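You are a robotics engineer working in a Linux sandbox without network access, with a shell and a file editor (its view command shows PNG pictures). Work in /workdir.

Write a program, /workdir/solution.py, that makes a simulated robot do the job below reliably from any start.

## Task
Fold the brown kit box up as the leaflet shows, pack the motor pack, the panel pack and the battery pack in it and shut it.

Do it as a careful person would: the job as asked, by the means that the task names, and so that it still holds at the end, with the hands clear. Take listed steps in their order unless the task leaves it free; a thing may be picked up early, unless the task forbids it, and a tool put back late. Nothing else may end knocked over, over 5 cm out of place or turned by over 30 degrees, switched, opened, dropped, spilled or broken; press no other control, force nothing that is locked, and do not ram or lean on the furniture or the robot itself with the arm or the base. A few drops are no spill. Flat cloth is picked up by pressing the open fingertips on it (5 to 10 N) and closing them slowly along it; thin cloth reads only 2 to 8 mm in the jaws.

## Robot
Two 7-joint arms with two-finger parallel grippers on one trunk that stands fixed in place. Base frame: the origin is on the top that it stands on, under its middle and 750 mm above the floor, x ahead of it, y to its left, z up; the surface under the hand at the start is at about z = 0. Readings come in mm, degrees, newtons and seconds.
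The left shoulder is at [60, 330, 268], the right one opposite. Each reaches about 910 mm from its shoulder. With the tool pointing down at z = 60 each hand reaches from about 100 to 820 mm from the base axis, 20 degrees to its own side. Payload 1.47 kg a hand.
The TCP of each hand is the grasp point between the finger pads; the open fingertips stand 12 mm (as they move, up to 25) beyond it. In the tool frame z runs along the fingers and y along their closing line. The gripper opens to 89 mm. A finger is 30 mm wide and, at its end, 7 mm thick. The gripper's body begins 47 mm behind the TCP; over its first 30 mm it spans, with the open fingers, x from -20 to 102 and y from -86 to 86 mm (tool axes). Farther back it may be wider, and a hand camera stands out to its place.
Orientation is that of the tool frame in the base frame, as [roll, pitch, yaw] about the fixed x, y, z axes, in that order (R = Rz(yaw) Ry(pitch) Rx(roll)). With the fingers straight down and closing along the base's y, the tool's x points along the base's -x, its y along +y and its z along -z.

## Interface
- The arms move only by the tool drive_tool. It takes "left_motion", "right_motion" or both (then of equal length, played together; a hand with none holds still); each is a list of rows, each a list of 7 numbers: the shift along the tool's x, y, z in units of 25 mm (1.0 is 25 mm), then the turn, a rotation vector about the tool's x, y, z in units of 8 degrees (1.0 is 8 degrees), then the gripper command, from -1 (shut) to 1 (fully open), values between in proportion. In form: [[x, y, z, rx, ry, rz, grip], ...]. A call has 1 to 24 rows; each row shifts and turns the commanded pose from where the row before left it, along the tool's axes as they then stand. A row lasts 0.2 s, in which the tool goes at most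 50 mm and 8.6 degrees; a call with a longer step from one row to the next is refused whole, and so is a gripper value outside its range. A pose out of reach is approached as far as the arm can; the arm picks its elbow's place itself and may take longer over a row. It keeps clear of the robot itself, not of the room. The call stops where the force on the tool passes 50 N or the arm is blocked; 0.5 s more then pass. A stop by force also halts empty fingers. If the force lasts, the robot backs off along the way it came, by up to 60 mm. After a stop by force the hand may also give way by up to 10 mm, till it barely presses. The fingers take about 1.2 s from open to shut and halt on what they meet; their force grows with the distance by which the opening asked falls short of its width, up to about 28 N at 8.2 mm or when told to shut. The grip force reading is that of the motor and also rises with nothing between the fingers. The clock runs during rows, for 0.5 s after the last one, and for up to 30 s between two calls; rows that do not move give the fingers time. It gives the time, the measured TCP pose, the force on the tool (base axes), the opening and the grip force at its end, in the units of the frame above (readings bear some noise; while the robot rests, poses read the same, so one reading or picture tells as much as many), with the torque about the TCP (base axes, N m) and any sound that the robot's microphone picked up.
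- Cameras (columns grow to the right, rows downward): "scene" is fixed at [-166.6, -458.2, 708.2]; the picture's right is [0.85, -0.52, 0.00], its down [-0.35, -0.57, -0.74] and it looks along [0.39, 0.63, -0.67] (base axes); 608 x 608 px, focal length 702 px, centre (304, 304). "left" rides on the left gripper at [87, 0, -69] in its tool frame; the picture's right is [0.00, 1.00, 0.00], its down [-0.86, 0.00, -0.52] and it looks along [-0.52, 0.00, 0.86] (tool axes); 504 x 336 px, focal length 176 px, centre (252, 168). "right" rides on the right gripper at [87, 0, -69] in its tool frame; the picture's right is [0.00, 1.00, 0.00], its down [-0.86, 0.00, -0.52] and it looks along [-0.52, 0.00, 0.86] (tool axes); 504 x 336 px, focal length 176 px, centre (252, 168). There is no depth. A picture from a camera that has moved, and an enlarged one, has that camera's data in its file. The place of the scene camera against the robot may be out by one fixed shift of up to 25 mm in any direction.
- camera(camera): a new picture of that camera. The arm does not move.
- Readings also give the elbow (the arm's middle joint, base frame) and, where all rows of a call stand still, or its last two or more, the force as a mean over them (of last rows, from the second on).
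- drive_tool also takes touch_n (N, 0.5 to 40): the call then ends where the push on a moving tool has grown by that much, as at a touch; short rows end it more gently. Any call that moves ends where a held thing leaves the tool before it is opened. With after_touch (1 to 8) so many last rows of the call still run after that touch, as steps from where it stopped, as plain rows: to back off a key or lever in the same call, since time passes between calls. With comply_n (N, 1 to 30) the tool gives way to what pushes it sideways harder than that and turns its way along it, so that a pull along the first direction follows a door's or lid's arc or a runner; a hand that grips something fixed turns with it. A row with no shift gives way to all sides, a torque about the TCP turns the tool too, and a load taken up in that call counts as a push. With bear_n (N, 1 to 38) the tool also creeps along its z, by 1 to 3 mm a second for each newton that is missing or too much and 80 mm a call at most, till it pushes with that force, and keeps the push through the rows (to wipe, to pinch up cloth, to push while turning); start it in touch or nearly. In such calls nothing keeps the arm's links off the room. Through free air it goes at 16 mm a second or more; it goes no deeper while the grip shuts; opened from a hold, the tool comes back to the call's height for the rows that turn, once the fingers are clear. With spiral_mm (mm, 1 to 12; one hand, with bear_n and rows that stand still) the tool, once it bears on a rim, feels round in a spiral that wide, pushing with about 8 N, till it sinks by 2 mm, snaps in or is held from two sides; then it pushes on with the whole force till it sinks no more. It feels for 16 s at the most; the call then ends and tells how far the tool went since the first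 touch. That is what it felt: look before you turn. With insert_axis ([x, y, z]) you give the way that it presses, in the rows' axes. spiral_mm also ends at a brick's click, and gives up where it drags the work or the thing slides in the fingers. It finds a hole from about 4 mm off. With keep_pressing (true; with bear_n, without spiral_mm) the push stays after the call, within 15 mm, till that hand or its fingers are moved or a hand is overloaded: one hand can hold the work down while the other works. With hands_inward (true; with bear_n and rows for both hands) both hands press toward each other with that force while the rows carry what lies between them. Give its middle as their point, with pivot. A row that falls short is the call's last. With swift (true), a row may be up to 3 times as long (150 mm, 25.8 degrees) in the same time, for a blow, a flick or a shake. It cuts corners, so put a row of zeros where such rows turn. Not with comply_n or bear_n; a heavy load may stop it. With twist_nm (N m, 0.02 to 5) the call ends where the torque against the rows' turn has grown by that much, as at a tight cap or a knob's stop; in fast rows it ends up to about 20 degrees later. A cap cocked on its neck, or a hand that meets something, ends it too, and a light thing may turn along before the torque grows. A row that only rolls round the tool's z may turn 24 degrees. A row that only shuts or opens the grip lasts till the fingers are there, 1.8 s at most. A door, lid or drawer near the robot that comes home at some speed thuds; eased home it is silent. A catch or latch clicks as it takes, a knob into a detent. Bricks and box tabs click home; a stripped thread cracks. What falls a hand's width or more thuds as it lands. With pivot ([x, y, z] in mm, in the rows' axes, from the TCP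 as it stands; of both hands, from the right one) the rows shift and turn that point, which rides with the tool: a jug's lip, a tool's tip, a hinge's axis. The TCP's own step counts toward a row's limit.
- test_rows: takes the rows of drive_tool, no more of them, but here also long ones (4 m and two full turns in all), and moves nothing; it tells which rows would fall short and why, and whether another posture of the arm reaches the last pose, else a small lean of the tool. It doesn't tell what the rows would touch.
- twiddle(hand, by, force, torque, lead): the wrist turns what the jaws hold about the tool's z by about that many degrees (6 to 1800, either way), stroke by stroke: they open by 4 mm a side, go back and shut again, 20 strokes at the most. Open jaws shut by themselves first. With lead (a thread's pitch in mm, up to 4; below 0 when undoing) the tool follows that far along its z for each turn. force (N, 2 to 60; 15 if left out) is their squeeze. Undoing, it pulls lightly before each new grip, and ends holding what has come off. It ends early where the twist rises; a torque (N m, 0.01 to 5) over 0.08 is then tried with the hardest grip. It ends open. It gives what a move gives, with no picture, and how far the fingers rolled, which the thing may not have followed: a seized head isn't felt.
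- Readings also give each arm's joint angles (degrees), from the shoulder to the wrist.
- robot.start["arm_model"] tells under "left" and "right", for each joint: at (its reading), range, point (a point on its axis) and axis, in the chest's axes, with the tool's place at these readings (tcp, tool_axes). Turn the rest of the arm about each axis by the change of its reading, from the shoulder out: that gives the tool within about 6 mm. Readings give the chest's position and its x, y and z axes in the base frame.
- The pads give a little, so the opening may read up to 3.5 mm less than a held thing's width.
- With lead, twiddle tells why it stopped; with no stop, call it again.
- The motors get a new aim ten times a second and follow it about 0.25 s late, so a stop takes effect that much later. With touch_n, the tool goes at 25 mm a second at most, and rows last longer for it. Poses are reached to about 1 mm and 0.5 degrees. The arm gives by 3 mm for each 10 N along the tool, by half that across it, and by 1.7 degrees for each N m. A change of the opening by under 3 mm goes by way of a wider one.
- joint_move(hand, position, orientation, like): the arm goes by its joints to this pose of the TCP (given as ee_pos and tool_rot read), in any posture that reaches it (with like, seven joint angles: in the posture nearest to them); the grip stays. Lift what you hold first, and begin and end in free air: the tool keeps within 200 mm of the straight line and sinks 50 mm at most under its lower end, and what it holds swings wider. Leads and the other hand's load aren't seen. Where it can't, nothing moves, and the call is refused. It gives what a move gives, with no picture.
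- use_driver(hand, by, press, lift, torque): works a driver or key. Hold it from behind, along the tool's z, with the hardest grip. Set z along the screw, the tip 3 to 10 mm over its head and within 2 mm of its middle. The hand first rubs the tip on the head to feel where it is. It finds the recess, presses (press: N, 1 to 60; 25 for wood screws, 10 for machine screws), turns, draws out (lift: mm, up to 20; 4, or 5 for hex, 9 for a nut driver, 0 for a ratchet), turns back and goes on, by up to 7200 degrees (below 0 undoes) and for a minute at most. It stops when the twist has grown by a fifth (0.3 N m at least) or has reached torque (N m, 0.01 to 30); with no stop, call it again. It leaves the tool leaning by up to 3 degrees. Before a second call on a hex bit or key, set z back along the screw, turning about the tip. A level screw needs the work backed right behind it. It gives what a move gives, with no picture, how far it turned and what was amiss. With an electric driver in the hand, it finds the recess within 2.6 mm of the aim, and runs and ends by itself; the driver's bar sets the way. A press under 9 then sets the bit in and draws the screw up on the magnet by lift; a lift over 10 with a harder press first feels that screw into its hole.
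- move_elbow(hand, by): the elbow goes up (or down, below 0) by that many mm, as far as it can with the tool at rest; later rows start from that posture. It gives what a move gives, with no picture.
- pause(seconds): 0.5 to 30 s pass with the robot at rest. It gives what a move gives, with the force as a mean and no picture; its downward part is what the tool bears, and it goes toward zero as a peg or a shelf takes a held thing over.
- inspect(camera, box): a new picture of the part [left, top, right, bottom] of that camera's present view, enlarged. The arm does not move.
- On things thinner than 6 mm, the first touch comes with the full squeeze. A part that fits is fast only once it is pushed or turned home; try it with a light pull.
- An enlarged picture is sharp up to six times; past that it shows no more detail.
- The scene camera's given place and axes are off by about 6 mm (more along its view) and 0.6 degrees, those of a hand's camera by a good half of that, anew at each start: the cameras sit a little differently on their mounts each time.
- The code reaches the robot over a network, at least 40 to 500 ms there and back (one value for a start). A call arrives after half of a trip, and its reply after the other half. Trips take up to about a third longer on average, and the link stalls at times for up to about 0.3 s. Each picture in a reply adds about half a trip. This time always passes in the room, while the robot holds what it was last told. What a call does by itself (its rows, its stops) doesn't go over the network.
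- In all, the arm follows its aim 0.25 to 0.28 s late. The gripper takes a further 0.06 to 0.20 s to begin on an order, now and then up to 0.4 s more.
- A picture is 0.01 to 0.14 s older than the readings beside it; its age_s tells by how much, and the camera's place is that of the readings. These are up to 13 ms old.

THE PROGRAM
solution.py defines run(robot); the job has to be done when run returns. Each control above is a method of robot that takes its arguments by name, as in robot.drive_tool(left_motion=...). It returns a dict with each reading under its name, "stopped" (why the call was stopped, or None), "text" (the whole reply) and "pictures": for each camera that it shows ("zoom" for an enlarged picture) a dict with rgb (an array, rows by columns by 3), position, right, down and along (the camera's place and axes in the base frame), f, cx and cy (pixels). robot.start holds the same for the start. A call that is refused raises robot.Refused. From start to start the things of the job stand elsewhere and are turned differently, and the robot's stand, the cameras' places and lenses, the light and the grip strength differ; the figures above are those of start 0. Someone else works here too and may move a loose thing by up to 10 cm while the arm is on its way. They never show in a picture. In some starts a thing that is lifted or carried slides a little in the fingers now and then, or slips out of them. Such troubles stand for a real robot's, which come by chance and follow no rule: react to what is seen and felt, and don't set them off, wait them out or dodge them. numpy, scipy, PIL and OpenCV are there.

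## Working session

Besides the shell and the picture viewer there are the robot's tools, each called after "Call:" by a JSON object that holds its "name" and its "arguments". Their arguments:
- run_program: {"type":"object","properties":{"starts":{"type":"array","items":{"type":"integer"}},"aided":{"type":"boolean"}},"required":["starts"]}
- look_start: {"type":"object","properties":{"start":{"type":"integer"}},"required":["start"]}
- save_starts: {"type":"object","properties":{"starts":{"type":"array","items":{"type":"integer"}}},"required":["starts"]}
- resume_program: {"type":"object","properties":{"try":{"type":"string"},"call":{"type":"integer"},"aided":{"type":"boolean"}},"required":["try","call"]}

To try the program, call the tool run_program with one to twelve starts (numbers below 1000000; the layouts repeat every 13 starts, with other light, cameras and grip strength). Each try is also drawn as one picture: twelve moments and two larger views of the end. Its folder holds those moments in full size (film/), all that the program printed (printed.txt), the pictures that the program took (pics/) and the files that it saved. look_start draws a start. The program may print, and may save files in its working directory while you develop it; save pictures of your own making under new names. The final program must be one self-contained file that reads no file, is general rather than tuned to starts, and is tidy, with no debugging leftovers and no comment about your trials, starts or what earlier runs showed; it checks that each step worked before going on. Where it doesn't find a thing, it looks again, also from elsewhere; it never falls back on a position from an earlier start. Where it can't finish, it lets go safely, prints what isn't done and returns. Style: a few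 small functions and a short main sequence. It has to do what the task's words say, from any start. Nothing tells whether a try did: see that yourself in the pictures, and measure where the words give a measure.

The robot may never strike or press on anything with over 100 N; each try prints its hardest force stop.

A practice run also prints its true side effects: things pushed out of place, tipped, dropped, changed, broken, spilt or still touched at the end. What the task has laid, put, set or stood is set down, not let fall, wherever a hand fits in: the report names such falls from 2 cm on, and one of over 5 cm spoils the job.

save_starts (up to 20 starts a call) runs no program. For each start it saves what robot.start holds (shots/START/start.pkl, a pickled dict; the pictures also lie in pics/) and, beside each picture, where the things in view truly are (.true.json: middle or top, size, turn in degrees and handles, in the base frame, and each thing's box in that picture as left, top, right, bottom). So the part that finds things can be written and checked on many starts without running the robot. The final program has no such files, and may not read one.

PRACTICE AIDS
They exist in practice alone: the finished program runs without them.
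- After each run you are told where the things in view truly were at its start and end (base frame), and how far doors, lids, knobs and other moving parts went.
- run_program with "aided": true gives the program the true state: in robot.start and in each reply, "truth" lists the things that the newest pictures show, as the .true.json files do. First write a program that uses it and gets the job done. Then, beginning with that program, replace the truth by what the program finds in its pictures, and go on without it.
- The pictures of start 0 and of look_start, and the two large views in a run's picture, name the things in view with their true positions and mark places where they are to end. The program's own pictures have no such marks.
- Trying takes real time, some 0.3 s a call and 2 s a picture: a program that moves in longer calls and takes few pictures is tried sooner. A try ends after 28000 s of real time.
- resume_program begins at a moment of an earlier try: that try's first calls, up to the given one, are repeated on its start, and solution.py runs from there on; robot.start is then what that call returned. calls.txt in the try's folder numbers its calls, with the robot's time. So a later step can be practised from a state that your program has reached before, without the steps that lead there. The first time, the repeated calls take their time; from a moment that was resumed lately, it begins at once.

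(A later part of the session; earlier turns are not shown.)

Call:
{"name": "run_program", "arguments": {"starts": [2], "aided": true}}

```text
start 2: the program ran to its end; ended at 25 s after 21 calls; force stops 0; side effects: none; picture: runs/063_start2/film.png
truly, at the start (base frame, mm): brown kit box middle [164.0, -141.0, 2.0], turned -12.0 degrees; motor pack middle [84.0, -575.0, 22.0], turned -52.0 degrees; brown kit box inside top [164.0, -139.0, 3.0], turned -12.0 degrees; panel pack middle [149.0, -532.0, 17.0], turned -61.0 degrees; battery pack middle [215.0, -490.0, 18.0], turned -49.0 degrees; box leaflet middle [462.0, -191.0, 133.0], turned -106.0 degrees; brown kit box right back ear middle [301.0, -71.0, 2.0], turned to 0.0 degrees (shut 90.0, open 0.0); brown kit box right lid wing middle [309.0, 23.0, 2.0], turned to 0.0 degrees (shut 90.0, open 0.0); pack board middle [149.0, -532.0, 4.0], turned -57.0 degrees; brown kit box right side middle [282.0, -165.0, 2.0], turned to 0.0 degrees (shut 90.0, open 0.0); yellow t-shirt middle [101.0, -1023.0, 36.0]; brown kit box back wall middle [183.0, -47.0, 2.0], turned to -0.0 degrees (shut 90.0, open 0.0); brown kit box lid middle [201.0, 42.0, 2.0], turned to 0.0 degrees (shut 90.0, open 0.0); brown kit box lid flap middle [218.0, 126.0, 2.0], turned to 0.0 degrees (shut 90.0, open 0.0); brown kit box right front ear middle [262.0, -260.0, 2.0], turned to -0.0 degrees (shut 90.0, open 0.0); blue tray middle [195.0, -1035.0, 20.0], turned -90.0 degrees
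truly, at the end (base frame, mm): brown kit box middle [164.0, -141.0, 2.0], turned -12.0 degrees; motor pack middle [84.0, -575.0, 22.0], turned -52.0 degrees; brown kit box inside top [164.0, -139.0, 3.0], turned -12.0 degrees; panel pack middle [149.0, -532.0, 17.0], turned -61.0 degrees; battery pack middle [215.0, -490.0, 18.0], turned -49.0 degrees; brown kit box lid flap middle [218.0, 126.0, 2.0], turned to 0.0 degrees (shut 90.0, open 0.0); brown kit box lid middle [201.0, 42.0, 2.0], turned to 0.0 degrees (shut 90.0, open 0.0); brown kit box right lid wing middle [309.0, 23.0, 2.0], turned to 0.0 degrees (shut 90.0, open 0.0); brown kit box left lid wing middle [93.0, 67.0, 2.0], turned to 0.0 degrees (shut 90.0, open 0.0); pack board middle [149.0, -532.0, 4.0], turned -57.0 degrees; brown kit box back wall middle [183.0, -47.0, 2.0], turned to -0.0 degrees (shut 90.0, open 0.0); brown kit box right back ear middle [301.0, -71.0, 2.0], turned to 0.0 degrees (shut 90.0, open 0.0); yellow t-shirt middle [101.0, -1023.0, 36.0]; brown kit box left back ear middle [64.0, -23.0, 2.0], turned to 0.0 degrees (shut 90.0, open 0.0)
truly, parts that move: brown kit box right back ear turns from 90 (shut) to 0 (open) degrees: 0 at the start, 0 to 0 on the way, 0 at the end; brown kit box right lid wing turns from 90 (shut) to 0 (open) degrees: 0 at the start, 0 to 0 on the way, 0 at the end; brown kit box right side turns from 90 (shut) to 0 (open) degrees: 0 at the start, 0 to 0 on the way, 0 at the end; brown kit box back wall turns from 90 (shut) to 0 (open) degrees: -0 at the start, -0 to -0 on the way, -0 at the end; brown kit box lid turns from 90 (shut) to 0 (open) degrees: 0 at the start, 0 to 0 on the way, 0 at the end; brown kit box lid flap turns from 90 (shut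) to 0 (open) degrees: 0 at the start, 0 to 0 on the way, 0 at the end; brown kit box right front ear turns from 90 (shut) to 0 (open) degrees: -0 at the start, -0 to -0 on the way, -0 at the end; brown kit box left lid wing turns from 90 (shut) to 0 (open) degrees: 0 at the start, 0 to 0 on the way, 0 at the end
8  | 1 1.5 F[0 0] o75 | -1 -0.5 F[0 4] o75 | -3 -1.9 F[2 6] o76 | -5 -2.4 F[ 3 11] o77 | -8 -6.0 F[ 6 10] o78 | -12 -10.4 F[1 8] o77
25  | 1 0.8 F[0 0] o75 | -1 -0.3 F[0 0] o75 | -3 -1.9 F[1 2] o75 | -5 -3.7 F[2 3] o76 | -8 -6.0 F[2 3] o76 | -12 -11.2 F[2 4] o77
```

```bash
cd /workdir && ls dev && wc -l dev/*.py && cat dev/b.sh && cat dev/lid.py && cat dev/main.py
```

```text
b.sh
base.py
bx.sh
cheat.py
data.py
dbg.py
dbg2.py
e1.py
e2.py
fam.py
fold.py
kin.py
last.sh
lay.py
lg.sh
lib0.py
lid.py
look.py
m.py
main.py
maps.py
mk.sh
old
packs.py
place.py
pp.py
r.py
reach.py
rig.py
s0.py
s1.py
s2.py
s3.py
s4.py
s5.py
s6.py
see.py
sols.py
sub.py
sum.sh
t0.py
tray.py
u.py
x1.py
x2.py
x3.py
  237 dev/base.py
   35 dev/cheat.py
   24 dev/data.py
   54 dev/dbg.py
   20 dev/dbg2.py
   22 dev/e1.py
   23 dev/e2.py
   29 dev/fam.py
   64 dev/fold.py
   24 dev/kin.py
   28 dev/lay.py
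   79 dev/lib0.py
   94 dev/lid.py
  112 dev/look.py
   15 dev/m.py
   54 dev/main.py
   30 dev/maps.py
   83 dev/packs.py
   24 dev/place.py
    6 dev/pp.py
    2 dev/r.py
   26 dev/reach.py
  169 dev/rig.py
   34 dev/s0.py
   29 dev/s1.py
   29 dev/s2.py
   59 dev/s3.py
   24 dev/s4.py
   22 dev/s5.py
   40 dev/s6.py
  217 dev/see.py
   18 dev/sols.py
    5 dev/sub.py
   27 dev/t0.py
  199 dev/tray.py
   16 dev/u.py
   12 dev/x1.py
   21 dev/x2.py
   19 dev/x3.py
 2025 total
#!/bin/bash
cd /workdir; dev/mk.sh dev/rig.py dev/dbg.py dev/see.py dev/base.py dev/look.py dev/tray.py dev/lid.py dev/packs.py dev/main.py dev/dbg2.py; python3 -c "import os;os.chdir('/tmp');exec(open('/workdir/solution.py').read())"
def near_wing(rig):
    make_room(rig)
    hold(rig, 'N', (60, 186, 3), tool(X, 8), against=X)
    travel(rig, 'F', at_tip(vec(-50, 0, 130), tool(Y, 0, -15), 45))
    rig.move(F=[at_tip(vec(-90, 130, 120), tool(Y, 0, -15), 45)])
    Panel(rig, 'F', 'near wing', vec(-92, 190, 1.5), -X, 40, Y, (0, -15)).fold(178, 10)
    let_go(rig, 'N')


def far_wing(rig):
    hold(rig, 'F', (-55, 186, 3), tool(-X, -5), against=-X)
    Panel(rig, 'N', 'far wing', vec(92, 190, 1.5), X, 40, -Y).fold(178, 10)
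    let_go(rig, 'F')


def fold_flap(rig):
    hold(rig, 'F', (40, 132, 3), tool(X, 0, -8), against=-Y)
    Panel(rig, 'N', 'flap', vec(55, 252.6, 1.5), Y, 39.9, X, (12, 0)).fold(125)
    let_go(rig, 'F')


def slope(angle):
    return vec(0, cos(angle), sin(angle))


def lid_point(angle, r, off=1.5):
    """A point on the lid's outer face; the back wall takes the first 90 degrees."""
    return BACK + 48.2 * slope(min(angle, 90)) + r * slope(angle) + off * slope(angle - 90) + X * 50


def behind_lid(angle, finger):
    """N's pose with its front (-1) or rear (1) finger behind the lid's free edge."""
    down = np.interp(angle, [12, 45, 90], [5, 12, 34])
    axes = tool(X, np.interp(angle, [50, 80], [12, 4]))
    return at_tip(lid_point(angle, 132.7) - Z * down, axes, 80, finger * Y, 7 * (finger < 0))


def raise_lid(rig, start, finger):
    approach(rig, 'N', shifted(behind_lid(start, finger), Y * 16), 70)
    st(rig, 'behind', 'N', 1)
    rig.move(step=15, N=[behind_lid(a, finger) for a in [*range(start, 90, 6), 90]])
    st(rig, 'upright')


def back_wall(rig):
    hold(rig, 'F', (-40, -25, 3), tool(X, 0, -5), 15)
    if rig.angle['back wall'] < 12:
        pinch(rig, 'N', (55, 252.6, 14), tool(X, 12), 56, 60)
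        start = rig.goal('N')

        def at(angle):
            return shifted(about(start, vec(0, 252.6, 1.5), X, max(0, angle - 40) * .6), 180.9 * (slope(angle) - Y))
        rig.move(step=20, N=[at(a) for a in range(5, 66, 5)])
        st(rig, 'lifted', 'N')
        rig.move(N=[at(a) for a in range(60, 19, -8)])
        unpinch(rig, 'N', 80, 60)
        st(rig, 'let go', 'N')
    raise_lid(rig, 12, 1)
    rig.move(N=[shifted(behind_lid(90, 1), -4 * Y)] * 8)
    st(rig, 'held', 'N')
    rig.move(step=20, N=[*[behind_lid(a, 1) for a in range(84, 29, -6)], *[shifted(behind_lid(30, 1), vec(0, 16, z)) for z in (0, 120)]])
    let_go(rig, 'F')


def on_lid(angle, r=70, opening=68):
    """N's front finger on the lid; near the end its rear finger braces the back wall."""
    return at_tip(lid_point(angle, r), tool(X, 7, min(187 - angle, (angle - 90) * .45)), opening, -Y, 7)


def on_flap(y, z):
    return at_tip(vec(45, y, z), tool(-X, 3, -23), 0, Y, 7)


def shut_lid(rig):
    hold(rig, 'F', (40, -69, 55), tool(-X, 3, -25), 12)
    raise_lid(rig, 30, -1)
    rig.move(step=15, N=[on_lid(a, 98 - (a - 90) * .3, 80) for a in [*range(96, 148, 6), 148, 148]])
    st(rig, 'over', 'NF', 1)
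    here = jaws(rig.pose('F'), 0)
    rig.move(F=[here, up(here, 5), on_flap(-90, 63), on_flap(-98, 80)])
    st(rig, 'F gone', 'NF', 1)
    rig.move(step=10, N=[on_lid(152, 74, 80), on_lid(157, 70, 80), on_lid(157), on_lid(157)])
    st(rig, 'braced', 'N', 1)
    rig.move(step=8, F=[on_flap(-90, 80), on_flap(-53.5, 80)])
    st(rig, 'flap in', 'NF', 1)
    rig.move(step=4, N=[on_lid(163)], F=[on_flap(-56.5, 65)])
    st(rig, '163')
    rig.move(step=4, N=[on_lid(168)], F=[on_flap(-60, 61)])
    st(rig, '168')
    rig.move(step=15, F=[on_flap(-75, 63), on_flap(-105, 90)])
    st(rig, 'F off')
    rig.move(step=4, N=[on_lid(173), on_lid(178.5)])
    st(rig, 'home', 'N', 1)
    rig.move(step=10, N=[shifted(rig.goal('N'), vec(0, 3, z)) for z in (3, 20, 100)])
def attempt(rig, action, *arguments):
    """Tries an action; where it goes wrong, the hands back off."""
    try:
        action(rig, *arguments)
        return True
    except (Failed, rig.robot.Refused) as trouble:
        print(f'{action.__name__}: {trouble}')
        log('TROUBLE', action.__name__, trouble); st(rig, 'at', j=1)
        back_off(rig)
        return False


# each step, where the box lies for it, the angles at which it leaves the creases and the least that will do
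STEPS = (
    (survey, FLAT, {}, {}),
    (far_side, FLAT, {'far side': 74, 'far front ear': 76, 'far back ear': -10}, {'far side': 55, 'far front ear': 55}),
    (near_side, TRAY, {'near side': 70, 'near front ear': 76, 'near back ear': -12}, {'near side': 55, 'near front ear': 55}),
    (front_wall, TRAY, {'front wall': 38, 'wall top': 8, 'inner wall': 22}, {'front wall': 20}),
    (roll_wall, TRAY, ROLLED, {'front wall': 78, 'inner wall': 70}),
    (back_ears, EARS, {'near back ear': 92, 'far back ear': 92}, {'near back ear': 75, 'far back ear': 75}),
    (clear_the_way, EARS, {}, {}),
    (near_wing, LID, {'near wing': 94}, {'near wing': 85}),
    (far_wing, LID, {'far wing': 94}, {'far wing': 85}),
    (fold_flap, LID, {'flap': 65}, {'flap': 48}),
    (back_wall, LID, {'back wall': 31, 'lid': 3}, {'back wall': 18}),
    (pack_box, PACKING, {}, {}),
    (shut_lid, PACKING, {'back wall': 89, 'lid': 92, 'flap': 86}, {'back wall': 82, 'lid': 84}),
)


def achieve(rig, step, place, expected, least):
    """Does a step, and again if it goes wrong or the panels do not stand at their least angles."""
    for _ in range(4):
        bring(rig, place)
        went_well = attempt(rig, step)
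        look_round(rig, expected)
        if went_well and all(rig.angle[panel] >= angle for panel, angle in least.items()):
            log('====', step.__name__, 'done, calls', rig.robot.n); st(rig, 'state', '')
            return
        log('AGAIN', step.__name__); st(rig, 'state', '')
    raise Failed(f'{step.__name__} did not work')


def run(robot):
    rig, left = Rig(robot), list(STEPS)
    try:
        find_blank(rig)
        while left:
            achieve(rig, *left[0])
            left.pop(0)
    except (Failed, robot.Refused) as trouble:
        back_off(rig)
        print(f'Stopped: {trouble}. Not done:', ', '.join(step.__name__.replace('_', ' ') for step, *_ in left))
        log('FAILED', trouble); st(rig, 'at', j=1)
```

```bash
cd /workdir && cat dev/base.py
```

```text
PARK, PARK_JOINTS = (290, 330, 330), (60, -50, -40, 130, -30, 90, 45)
LOOK_JOINTS = (62, -5, 12, 125, -5, 45, -10)


def up(pose, height):
    return shifted(pose, Z * height)


def jaws(pose, opening):
    return pose[0], pose[1], opening


def about(pose, point, axis, degrees):
    swing = turn(axis, degrees)
    return point + swing @ (pose[0] - point), swing @ pose[1], pose[2]


def poke(point, normal, axes):
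    """The pose in which the shut fingers touch a panel at a point; normal points at them."""
    half = axes[:, :2] @ (vec(15, 7) * np.clip(5 * normal @ axes[:, :2], -1, 1))
    return at_tip(point + half, axes, 0)


def bench(rig, point, axes, opening=0):
    """A pose given in the (mirrored) base frame, in the box's frame."""
    return rig.frame.into(Frame(mirror=rig.frame.mirror).out(at_tip(vec(*point), axes, opening)))


def spot(rig, x, y, yaw):
    return Frame(x, y * rig.frame.mirror, yaw * rig.frame.mirror, rig.frame.mirror)


def wrap(degrees):
    return (degrees + 180) % 360 - 180


def azimuth(v):
    return np.degrees(np.arctan2(v[1], v[0]))


def arm_base(rig, hand):
    return rig.frame.axes.T @ (vec(60, 330 if rig.side[hand] == 'left' else -330, 0) - rig.frame.origin)


def route(rig, hand, pose):
    """Poses that swing round the arm's base to a pose, and never turn the camera past that base."""
    base, ahead = arm_base(rig, hand), azimuth(rig.frame.axes.T @ X)

    def polar(p, r, _):
        bearing = wrap(azimuth(p - base) - ahead) + ahead
        camera = wrap(azimuth(r[:, 0] - r[:, 2] * r[2, 0] / r[2, 2]) - bearing) + bearing
        return vec(bearing, np.hypot(*(p - base)[:2]), p[2], camera, *np.degrees(np.arctan(r[:2, 2] / r[2, 2])))
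    a, b = polar(*rig.goal(hand)), polar(*pose)
    n = int(max(abs(b - a)[[0, 3]]) // 25) + 1
    return [(base + vec(r * cos(bearing), r * sin(bearing), z), tool(X, lean_x, lean_y, camera), pose[2])
            for bearing, r, z, camera, lean_x, lean_y in np.linspace(a, b, n + 1)[1:]]


def travel(rig, hand, pose):
    rig.move(**{hand: route(rig, hand, pose)})


def approach(rig, hand, pose, clear=60, then=()):
    """Sets the jaws, goes over the pose and comes straight down on it."""
    here = jaws(rig.goal(hand), pose[2])
    rig.move(**{hand: [here, *route(rig, hand, up(pose, max(clear, here[0][2] - pose[0][2]))), pose, *then]})


def hover(rig, hand, pose, height):
    """Stops over a pose, to see that the box has stayed where it was."""
    approach(rig, hand, up(pose, height), 0)
    look(rig)


def lean_on(rig, hand, way, force, stiffness):
    """Pushes that way till the push is that hard."""
    for _ in range(7):
        push = -rig.force(hand) @ way
        if push > force - 1.5:
            st(rig, 'lean', hand, 1)
            return
        step = max(1, (force - push) / stiffness)
        rig.press(hand, way * step)
        stiffness = np.clip((-rig.force(hand) @ way - push) / step, 2.2, 6)
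    if -rig.force(hand) @ way < force / 2:
        raise Failed('the card gives way')


def hold(rig, hand, point, axes, force=23, against=0 * Z):
    """Presses the card down with the shut fingertips, braced against a coming push."""
    pose = at_tip(vec(*point), axes, 0)
    hover(rig, hand, pose, 62)
    rig.move(**{hand: [up(pose, 13)]})
    if rig.move(options={'touch_n': 3}, **{hand: [up(pose, -6)]}):
        raise Failed('there is nothing to hold down')
    for _ in range(7):
        wrong = rig.force(hand) - force * (Z + 0.3 * against)
        if abs(wrong).max() < 2.5:
            break
        rig.press(hand, wrong / vec(2.8, 2.8, 4.5))
    st(rig, 'hold', hand, 1)


def let_go(rig, hand, height=90):
    """Takes the load off without dragging the card, and rises."""
    here = jaws(rig.pose(hand), rig.goal(hand)[2])
    rig.move(**{hand: [here, up(here, 3), up(here, 25), up(here, height)]})


def pinch(rig, hand, point, axes, opening=50, clear=70):
    pose = at_tip(vec(*point), axes, 0)
    hover(rig, hand, jaws(pose, opening), clear)
    rig.move(**{hand: [jaws(pose, opening), pose, pose, pose]})
    st(rig, 'pinched', hand, 1)
    check_card(rig, hand)


def check_card(rig, hand, layers=1):
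    if not 3 * layers - 2 < rig.pose(hand)[2] < 3 * layers + 5:
        raise Failed('the jaws missed the card')


def unpinch(rig, hand, opening=40, height=80):
    pose = jaws(rig.goal(hand), opening)
    rig.move(**{hand: [pose, pose, up(pose, height)]})


def go_home(rig):
    """N out of the way; F over the box, where its camera sees all of it."""
    homes = {'N': (bench(rig, PARK, tool(X), WIDE), PARK_JOINTS),
             'F': (bench(rig, (np.clip(rig.frame.origin[0], 130, 190), 70, 220), tool(Y, 0, -18), WIDE), LOOK_JOINTS)}
    if (rig.frame.axes @ (rig.goal('F')[0] - rig.goal('N')[0]))[0] > 30:
        rig.move(F=[up(rig.goal('F'), max(0, 160 - rig.goal('F')[0][2]))])
        make_room(rig)
    for hand, (home, joints) in homes.items():
        here = rig.goal(hand)
        if np.linalg.norm(here[0] - home[0]) > 20 or abs(here[1] - home[1]).max() > 0.2:
            here = up(here, max(0, home[0][2] - 100 - here[0][2]))
            rig.move(**{hand: [here]})
            travel(rig, hand, home)
        st(rig, 'home', hand, 1)
        if abs(rig.joints(hand) - joints).max() > 30:
            rig.swing(hand, home, joints)
            st(rig, 'reset', hand, 1)


def make_room(rig):
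    travel(rig, 'F', bench(rig, (275, -230, 230), tool(X), WIDE))


def back_off(rig):
    """Eases off whatever the hands hold or press, and lifts them clear."""
    rig.carrying = False
    for hand in 'NF':
        here = rig.pose(hand)
        if here[0][2] < 200:
            loose = jaws(here, min(WIDE, here[2] + 12))
            for pose in (loose, shifted(loose, -20 * here[1][:, 2]), shifted(loose, -80 * here[1][:, 2])):
                with suppress(Failed):
                    rig.move(step=10, **{hand: [pose, pose]})


class Panel:
    """A panel that lies flat; the pad of the outer finger lifts it by its free edge."""

    def __init__(self, rig, hand, name, hinge, out, length, camera, lean=(0, 0)):
        self.rig, self.hand, self.hinge, self.out, self.length = rig, hand, hinge, out, length
        self.angle, self.high = rig.angle[name], 0
        self.axes = lambda outward: tool(camera, *(outward * out[:2] + lean))

    def go(self, *poses, **more):
        self.rig.move(**{self.hand: list(poses)}, **more)

    def point(self, angle, r):
        return self.hinge + self.out * (r * cos(angle) + 1.5 * sin(angle)) + Z * (r * sin(angle) - 1.5 * cos(angle))

    def edge(self, angle, inward=0, down=0, opening=45):
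        return at_tip(self.point(angle, self.length) - self.out * inward - Z * down, self.axes(5), opening, self.out)

    def face(self, angle, opening=24):
        return at_tip(self.point(angle, self.length - 11), self.axes(15), opening, self.out)

    def crack(self, force=14, first=30):
        """Lifts the edge by friction till the crease gives and the panel stays off the table."""
        rig, hand, edge = self.rig, self.hand, self.edge
        start = up(edge(0, -9), 15 * abs(self.axes(5)[2, 0]))
        approach(rig, hand, up(start, 8), 50, [up(start, 3), up(start, -2)])
        st(rig, 'table', hand, 1)
        high = self.high = rig.pose(hand)[0][2] - edge(0)[0][2]
        self.go(edge(0, -9, -high), edge(0, 7, -high), step=4)
        if rig.force(hand) @ self.out < 2.5:
            log('no edge')
            return
        lean_on(rig, hand, -self.out, force, 2.2)
        more = (edge(0)[0] - rig.goal(hand)[0]) @ self.out
        off = (edge(0)[0] - rig.pose(hand)[0]) @ self.out - 1.5
        log('  high %.1f off %.1f more %.1f' % (high, off, more))
        self.hinge = self.hinge - self.out * off
        self.go(*[edge(a, more, -high) for a in np.linspace(0, first, 6)[1:]])
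        st(rig, 'first', hand)
        if rig.force(hand) @ self.out < 4:
            raise Failed('the edge slipped off the pad')
        off = (edge(first)[0] - rig.pose(hand)[0]) @ self.out - 3
        log('  off %.1f' % off)
        self.hinge = self.hinge - self.out * off
        self.go(edge(first, -2), edge(15, -4, -high), edge(10, -5, -high), edge(10, -5, min(7, self.length * sin(10)) - high))
        st(rig, 'released', hand)

    def fold(self, top=162, force=0):
        """Folds it well past upright, since it springs back about half the way."""
        if self.angle < 25:
            self.crack()
        else:
            approach(self.rig, self.hand, self.edge(12, -3, 3, 80))
        self.go(*[self.edge(a, 2.5, np.interp(a, [12, 30, 50, 80], [7 - self.high, 7, 7, 11]), 45 if a < 55 else 34) for a in np.arange(12, 81, 6)],
                *[self.face(a) for a in [*range(90, top, 8), top, top]])
        st(self.rig, 'folded', self.hand, 1)
        if force:
            lean_on(self.rig, self.hand, -Z, force, 2.6)
        self.go(*[self.face(a) for a in range(top - 12, 70, -12)], self.face(70, 40), up(self.face(70, 40), 70))
        st(self.rig, 'left', self.hand)


def fold_ear(rig, hand, side, end, axes, start=None, z=14):
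    """Sweeps an ear round till it lies along its side wall; axes gives the tool's axes at an angle."""
    def at(angle, off=0):
        along, normal = vec(-side * sin(angle), end * cos(angle), 0), vec(side * cos(angle), end * sin(angle), 0)
        return poke(vec(side * 98, end * 68.2, z) + along * np.interp(angle, [20, 60], [30, 38]) + normal * (1.5 + off),
                    normal, axes(angle))
    start = start or [at(0, 18)]
    approach(rig, hand, start[0], 55)
    rig.move(step=10, **{hand: [*start, at(0)]})
    st(rig, 'beside', hand, 1)
    rig.move(**{hand: [at(a) for a in [*range(10, 61, 10), *range(72, 150, 12), 152, 152]]})
    st(rig, 'ear in', hand, 1)
    rig.move(**{hand: [*[at(a) for a in range(135, 55, -15)], up(at(60), 55)]})
    st(rig, 'ear out', hand)
```

```bash
cd /workdir && cat dev/rig.py && cat dev/dbg.py dev/dbg2.py dev/x2.py dev/x3.py dev/bx.sh
```

```text
import re
from contextlib import suppress

import cv2
import numpy as np
from scipy.spatial.transform import Rotation

X, Y, Z = np.eye(3)
WIDE = 89.0                      # the jaws' full opening


class Failed(Exception):
    """A step did not work and cannot be put right."""


def vec(*v):
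    return np.array(v, float)


def unit(v):
    return np.asarray(v, float) / np.linalg.norm(v)


def turn(axis, degrees):
    return Rotation.from_rotvec(unit(axis) * np.radians(degrees)).as_matrix()


def sin(degrees):
    return np.sin(np.radians(degrees))


def cos(degrees):
    return np.cos(np.radians(degrees))


def tool(camera_side, lean_x=0, lean_y=0, spin=0):
    """Tool axes: fingers down, the wrist leaning toward +x and +y by these angles."""
    z = -unit([np.tan(np.radians(lean_x)), np.tan(np.radians(lean_y)), 1])
    x = turn(Z, spin) @ camera_side
    x = unit(x - z * (x @ z))
    return np.stack([x, np.cross(z, x), z], 1)


def tip_length(opening):
    """How far the fingertips stand beyond the TCP; they swing on 55 mm links."""
    return np.sqrt(55 ** 2 - (opening / 2 - 9) ** 2) - 29.9


def at_tip(point, axes, opening, side=None, out=0.0):
    """The pose that puts the middle between the fingertips on a point; with side, the
    inner edge of the fingertip on that side (or the place `out` mm behind that edge)."""
    tcp = point - axes[:, 2] * tip_length(opening)
    if side is not None:
        tcp = tcp - axes[:, 1] * np.sign(axes[:, 1] @ side) * (opening / 2 + out)
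    return tcp, axes, opening


def between(a, b, step=40.0, rows=1):
    """Evenly spaced poses from a (left out) to b, each within a row's limits."""
    swing = Rotation.from_matrix(a[1].T @ b[1]).as_rotvec()
    n = int(max(rows, np.ceil(np.linalg.norm(b[0] - a[0]) / step), np.ceil(np.degrees(np.linalg.norm(swing)) / 8.4)))
    return [(a[0] + (b[0] - a[0]) * t, a[1] @ Rotation.from_rotvec(swing * t).as_matrix(), b[2])
            for t in np.arange(1, n + 1) / n]


def shifted(pose, by, opening=None):
    return pose[0] + by, pose[1], pose[2] if opening is None else opening


class Frame:
    """A frame on the table; y may be mirrored."""

    def __init__(self, x=0.0, y=0.0, yaw=0.0, mirror=1):
        self.origin, self.yaw, self.mirror = vec(x, y, 0), yaw, mirror
        self.flip = np.diag([1.0, mirror, 1.0])
        self.axes = turn(Z, yaw) @ self.flip

    def out(self, pose):
        return self.origin + self.axes @ pose[0], self.axes @ pose[1] @ self.flip, pose[2]

    def into(self, pose):
        return self.axes.T @ (pose[0] - self.origin), self.axes.T @ pose[1] @ self.flip, pose[2]


class Rig:
    """The two arms. Poses are (TCP, tool axes, opening) in self.frame."""

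    def __init__(self, robot):
        self.robot, self.reply, self.frame = robot, robot.start, Frame()
        self.side, self.carrying, self.clicks = {'N': 'left', 'F': 'right'}, False, 0
        self.aim = {side: self.read(side) for side in ('left', 'right')}
        self.cameras, self.clutter, self.angle = {}, np.zeros((0, 3)), dict.fromkeys(PANELS, 0.0)

    def read(self, side):
        axes = Rotation.from_euler('xyz', self.reply[side + '_tool_rot'], degrees=True).as_matrix()
        return vec(*self.reply[side + '_ee_pos']), axes, self.reply[side + '_opening']

    def pose(self, hand):
        return self.frame.into(self.read(self.side[hand]))

    def goal(self, hand):
        return self.frame.into(self.aim[self.side[hand]])

    def force(self, hand):
        return self.frame.axes.T @ vec(*self.reply[self.side[hand] + '_contact_force'])

    def joints(self, hand):
        return vec(*self.reply[self.side[hand] + '_joint angles'])

    def rows(self, side, path):
        rows, (p, r, _) = [], self.aim[side]
        for q, s, opening in path:
            swing = np.degrees(Rotation.from_matrix(r.T @ s).as_rotvec())
            grip = np.clip(2 * opening / WIDE - 1, -1, 1)
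            rows.append([float(v) for v in (*(r.T @ (q - p) / 25), *(swing / 8), grip)])
            p, r = q, s
        return rows

    def move(self, step=40.0, options=None, **routes):
        """Takes each named hand through its poses; two hands keep in step. False if stopped."""
        here = {hand: self.goal(hand) for hand in routes}
        paths = {self.side[hand]: [] for hand in routes}
        for i in range(max(map(len, routes.values()))):
            there = {hand: route[min(i, len(route) - 1)] for hand, route in routes.items()}
            n = max(len(between(here[hand], there[hand], step)) for hand in routes)
            for hand in routes:
                paths[self.side[hand]] += map(self.frame.out, between(here[hand], there[hand], step, n))
            here = there
        while any(paths.values()):
            motions = {side + '_motion': self.rows(side, path[:24]) for side, path in paths.items()}
            self.reply = self.robot.drive_tool(**motions, **(options or {}))
            stopped = self.reply['stopped']
            self.clicks += sum(heard.count('click') for heard in re.findall(r'heard: (.*)', self.reply['text']))
            short = [float(mm) for mm in re.findall(r'short by ([\d.]+) mm', self.reply['text'])]
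            for side, path in paths.items():
                self.aim[side] = path[:24][-1]
                if stopped or options or np.linalg.norm(self.reply[side + '_contact_force']) < 2:
                    self.aim[side] = self.read(side)[:2] + self.aim[side][2:]
            if stopped:
                self.aim = {side: self.read(side)[:2] + aim[2:] for side, aim in self.aim.items()}
            if max(short, default=0) > 6:
                raise Failed('a pose was out of reach')
            if stopped and 'left the tool' in stopped and not self.carrying:
                row = int(re.search(r'row (\d+)', stopped).group(1))
                paths = {side: between(self.aim[side], path[row - 1], rows=3) + path[row:] for side, path in paths.items()}
            elif stopped and (not options or 'as was asked' not in stopped):
                raise Failed(stopped)
            elif stopped:
                return False
            else:
                paths = {side: path[24:] for side, path in paths.items()}
        return True

    def press(self, hand, by):
        """Shifts the aim of a hand that is in touch with something."""
        pose = shifted(self.goal(hand), by)
        self.move(**{hand: [pose]})
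        self.aim[self.side[hand]] = self.frame.out(pose)

    def swing(self, hand, pose, like=None):
        """Goes by the joints, in the posture nearest to `like`."""
        side = self.side[hand]
        p, r, _ = self.frame.out(pose)
        self.reply = self.robot.joint_move(
            hand=side, position=p.tolist(), orientation=Rotation.from_matrix(r).as_euler('xyz', degrees=True).tolist(),
            **({'like': list(like)} if like is not None else {}))
        self.aim[side] = self.read(side)[:2] + self.aim[side][2:]
        if self.reply['stopped']:
            raise Failed(self.reply['stopped'])
import json
np.set_printoptions(precision=1, suppress=True, linewidth=220)
_log=open('log.txt','w'); _looks=open('looks.jsonl','w')
def log(*a):
    _log.write(' '.join(str(x) for x in a)+'\n'); _log.flush()
_seen={}; _last=['']
def truth(rig):
    T={t['name'].replace('brown kit box ',''):t for t in rig.robot.truth}; _seen.update(T); return T
def true_angles(rig,T):
    m=1 if cos(_seen['brown kit box']['yaw'])>0 else -1; A={}
    for n,t in T.items():
        if 'now' in t:
            w=n.replace('lid wing','wing').replace('lid flap','flap').split()
            if w[0] in('left','right'): w[0]='far' if (w[0]=='right')==(m>0) else 'near'
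            A[' '.join(w)]=t['now']
    return A
def angles(rig):
    T=truth(rig); m=rig.frame.mirror
    if 'brown kit box' not in _seen: return ''
    A=true_angles(rig,_seen); old=getattr(rig,'_A',{}); rig._A={**old}
    s=''
    for n,a in sorted(A.items()):
        if abs(a-old.get(n,0))>2.5:
            s+=f" {''.join(x[0] for x in n.split()) if ' ' in n else n}{'g' if 'wing' in n else ''}={a:.0f}"; rig._A[n]=a
    if 'brown kit box' in T:
        t=T['brown kit box']; c=rig.frame.axes.T@(vec(*t['centre'])-rig.frame.origin); dy=wrap(t['yaw']-rig.frame.yaw-(180 if m<0 else 0))
        s+=f" box{np.round(c).astype(int)} {dy*m:.0f}"+(f" t{t['tilt']}" if t['tilt'] else '')
    return s
def st(rig,tag,hands='NF',j=False):
    if tag=='home' and j==1 and rig.pose(hands)[0][2]>200: return
    s=''
    if tag=='state': rig._A={}
    for h in hands:
        p=rig.pose(h); s+=f" {h}{p[0]} e{p[0]-rig.goal(h)[0]} F{np.round(rig.force(h)).astype(int)} o{p[2]:.0f}"
        if j: s+=f" j{np.round(rig.joints(h)).astype(int)}"
    log(tag,f"{rig.reply['time']:.0f}s",s,angles(rig))
def record(rig,tag,pics,**more):
    import inspect
    truth(rig)
    _looks.write(json.dumps(dict(tag=tag,by=[f.function for f in inspect.stack()[3:8]],time=rig.reply['time'],mirror=rig.frame.mirror,truth=_seen,
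        pics={k:[float(v) for v in p['position']] for k,p in pics.items()},**more))+'\n'); _looks.flush()
class Count:
    def __init__(s,r,n=0): s.r=r; s.n=n; s.start=r.start; s.Refused=r.Refused; s.truth=r.start.get('truth',[])
    def __getattr__(s,k):
        f=getattr(s.r,k)
        def g(**a):
            s.n+=1
            r=f(**a); s.truth=r.get('truth',[]); _seen.update({t['name'].replace('brown kit box ',''):t for t in s.truth})
            for l in r.get('text','').split('\n') if k not in('camera','inspect','test_rows') else []:
                if l and not l.startswith(('stops so','time','left_','right_','chest','left joints','right joints','head pan')) and 'changed by as much' not in l: log('   !',s.n,l.replace('; the commanded pose is now the measured one','')[:200])
            return r
        return g
_init=Rig.__init__
Rig.__init__=lambda s,r:_init(s,Count(r))


_snap,_recognise,_find_pack=snap,recognise,find_pack
def snap(rig,hand):
    v=_snap(rig,hand); record(rig,'snap',{rig.side[hand]:v.picture},angle={k:float(a) for k,a in rig.angle.items()},frame=[*map(float,rig.frame.origin[:2]),float(rig.frame.yaw)]); return v
def short(n): return (''.join(x[0] for x in n.split()) if ' ' in n else n)+('g' if 'wing' in n else '')
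def recognise(rig,views,frames,expected):
    import inspect
    old=rig.frame; ok=_recognise(rig,views,frames,expected); f=rig.frame; s=''; A={}; by=inspect.stack()[1].function
    if 'brown kit box' in _seen:
        t=_seen['brown kit box']; e=f.axes.T@(f.origin-t['centre']); dy=wrap(f.yaw-t['yaw']+(180 if f.mirror<0 else 0))
        s=f"err{e[:2]} {dy:.1f}"+(' BIGERR' if (np.hypot(*e[:2])>3.5 or abs(dy)>1.5) and by!='find_blank' else ''); A=true_angles(rig,_seen)
    log('  see',by,ok,s,'moved',(old.axes.T@(f.origin-old.origin))[:2],' '.join(f"{short(n)}={rig.angle[n]:.0f}/{A.get(n,0):.0f}" for n in expected))
    return ok
def find_pack(rig,name):
    p=_find_pack(rig,name); s=''
    if p is not None and name in _seen:
        t=_seen[name]; c=rig.frame.axes.T@(vec(*t['centre'])-rig.frame.origin)
        s=f"err{p.bottom+Z*p.size[2]/2-c} {(azimuth(rig.frame.axes@p.along)-t['yaw']+90)%180-90:.0f} tilt {t['tilt']}"
    log('  pack',name,p and p.bottom,p and (round(azimuth(p.along)),p.size[2]),s); return p

def setup(robot):
    rig=Rig(robot); truth(rig)
    for c in('left','right'): rig.robot.camera(camera=c)
    t=_seen['brown kit box']; m=1 if cos(t['yaw'])>0 else -1
    rig.frame=Frame(t['centre'][0],t['centre'][1],wrap(t['yaw']-(180 if m<0 else 0)),m)
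    rig.side={'N':'left','F':'right'} if m>0 else {'N':'right','F':'left'}
    rig.angle.update(true_angles(rig,_seen)); st(rig,'state',j=1)
    return rig
def pic(rig,tag,*cams):
    from PIL import Image
    for c in cams:
        if c=='zoom':
            p=rig.robot.start['pictures']['scene'] if 'scene' in rig.robot.start['pictures'] else None
            if not hasattr(rig,'sc'): rig.sc=rig.robot.camera(camera='scene')['pictures']['scene']
            p=rig.sc; d=rig.frame.origin+Z*80-p['position']; u=p['cx']+p['f']*(d@p['right'])/(d@p['along']); v=p['cy']+p['f']*(d@p['down'])/(d@p['along']); k=p['f']*190/(d@p['along'])
            r=rig.robot.inspect(camera='scene',box=[int(np.clip(x,0,608)) for x in(u-k,v-k,u+k,v+k)])['pictures']['zoom']
        else: r=rig.robot.camera(camera=rig.side[c])['pictures'][rig.side[c]]
        Image.fromarray(r['rgb']).save(f'p_{tag}_{c}.png')
    for n in('lid','flap','back wall'): log('     ',n,_seen[n].get('now'),rig.frame.axes.T@(vec(*_seen[n]['centre'])-rig.frame.origin))
def look(rig,expected=None): pass
def run(robot):
    from PIL import Image
    rig=Rig(robot)
    rig.move(**{hand: [up(rig.goal(hand), max(1, 350 - rig.goal(hand)[0][2]))] for hand in 'NF'})
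    rig.swing('N', at_tip(vec(*PARK), tool(X), WIDE), PARK_JOINTS)
    for lean,side,out in ((8,-Y,7),(25,-Y,7),(-8,-Y,7),(-25,-Y,0)):
        # the lower finger on the table
        s=-Y if lean<0 else Y
        P=lambda z: at_tip(vec(310,380,z),tool(X,0,lean),75,s,7)
        rig.move(N=[P(30),P(6)])
        o=''
        for z in (1,-1,-3,-5,-8,-12):
            try: rig.move(N=[P(z),P(z)])
            except Failed: break
            o+=f" | {z} {rig.pose('N')[0][2]-P(0)[0][2]:.1f} F{np.round(rig.force('N')).astype(int)[1:]} o{rig.pose('N')[2]:.0f}"
            if rig.force('N')[2]>15: break
        print(lean,o); Image.fromarray(rig.robot.camera(camera='left')['pictures']['left']['rgb']).save(f'p{lean}.png')
        rig.move(N=[P(30)])
        if lean==25: break
#!/bin/bash
cd /workdir; dev/mk.sh dev/rig.py dev/dbg.py dev/see.py dev/base.py dev/look.py dev/tray.py dev/lid.py dev/packs.py dev/main.py dev/dbg2.py dev/x2.py ${1:-dev/x3.py}
```

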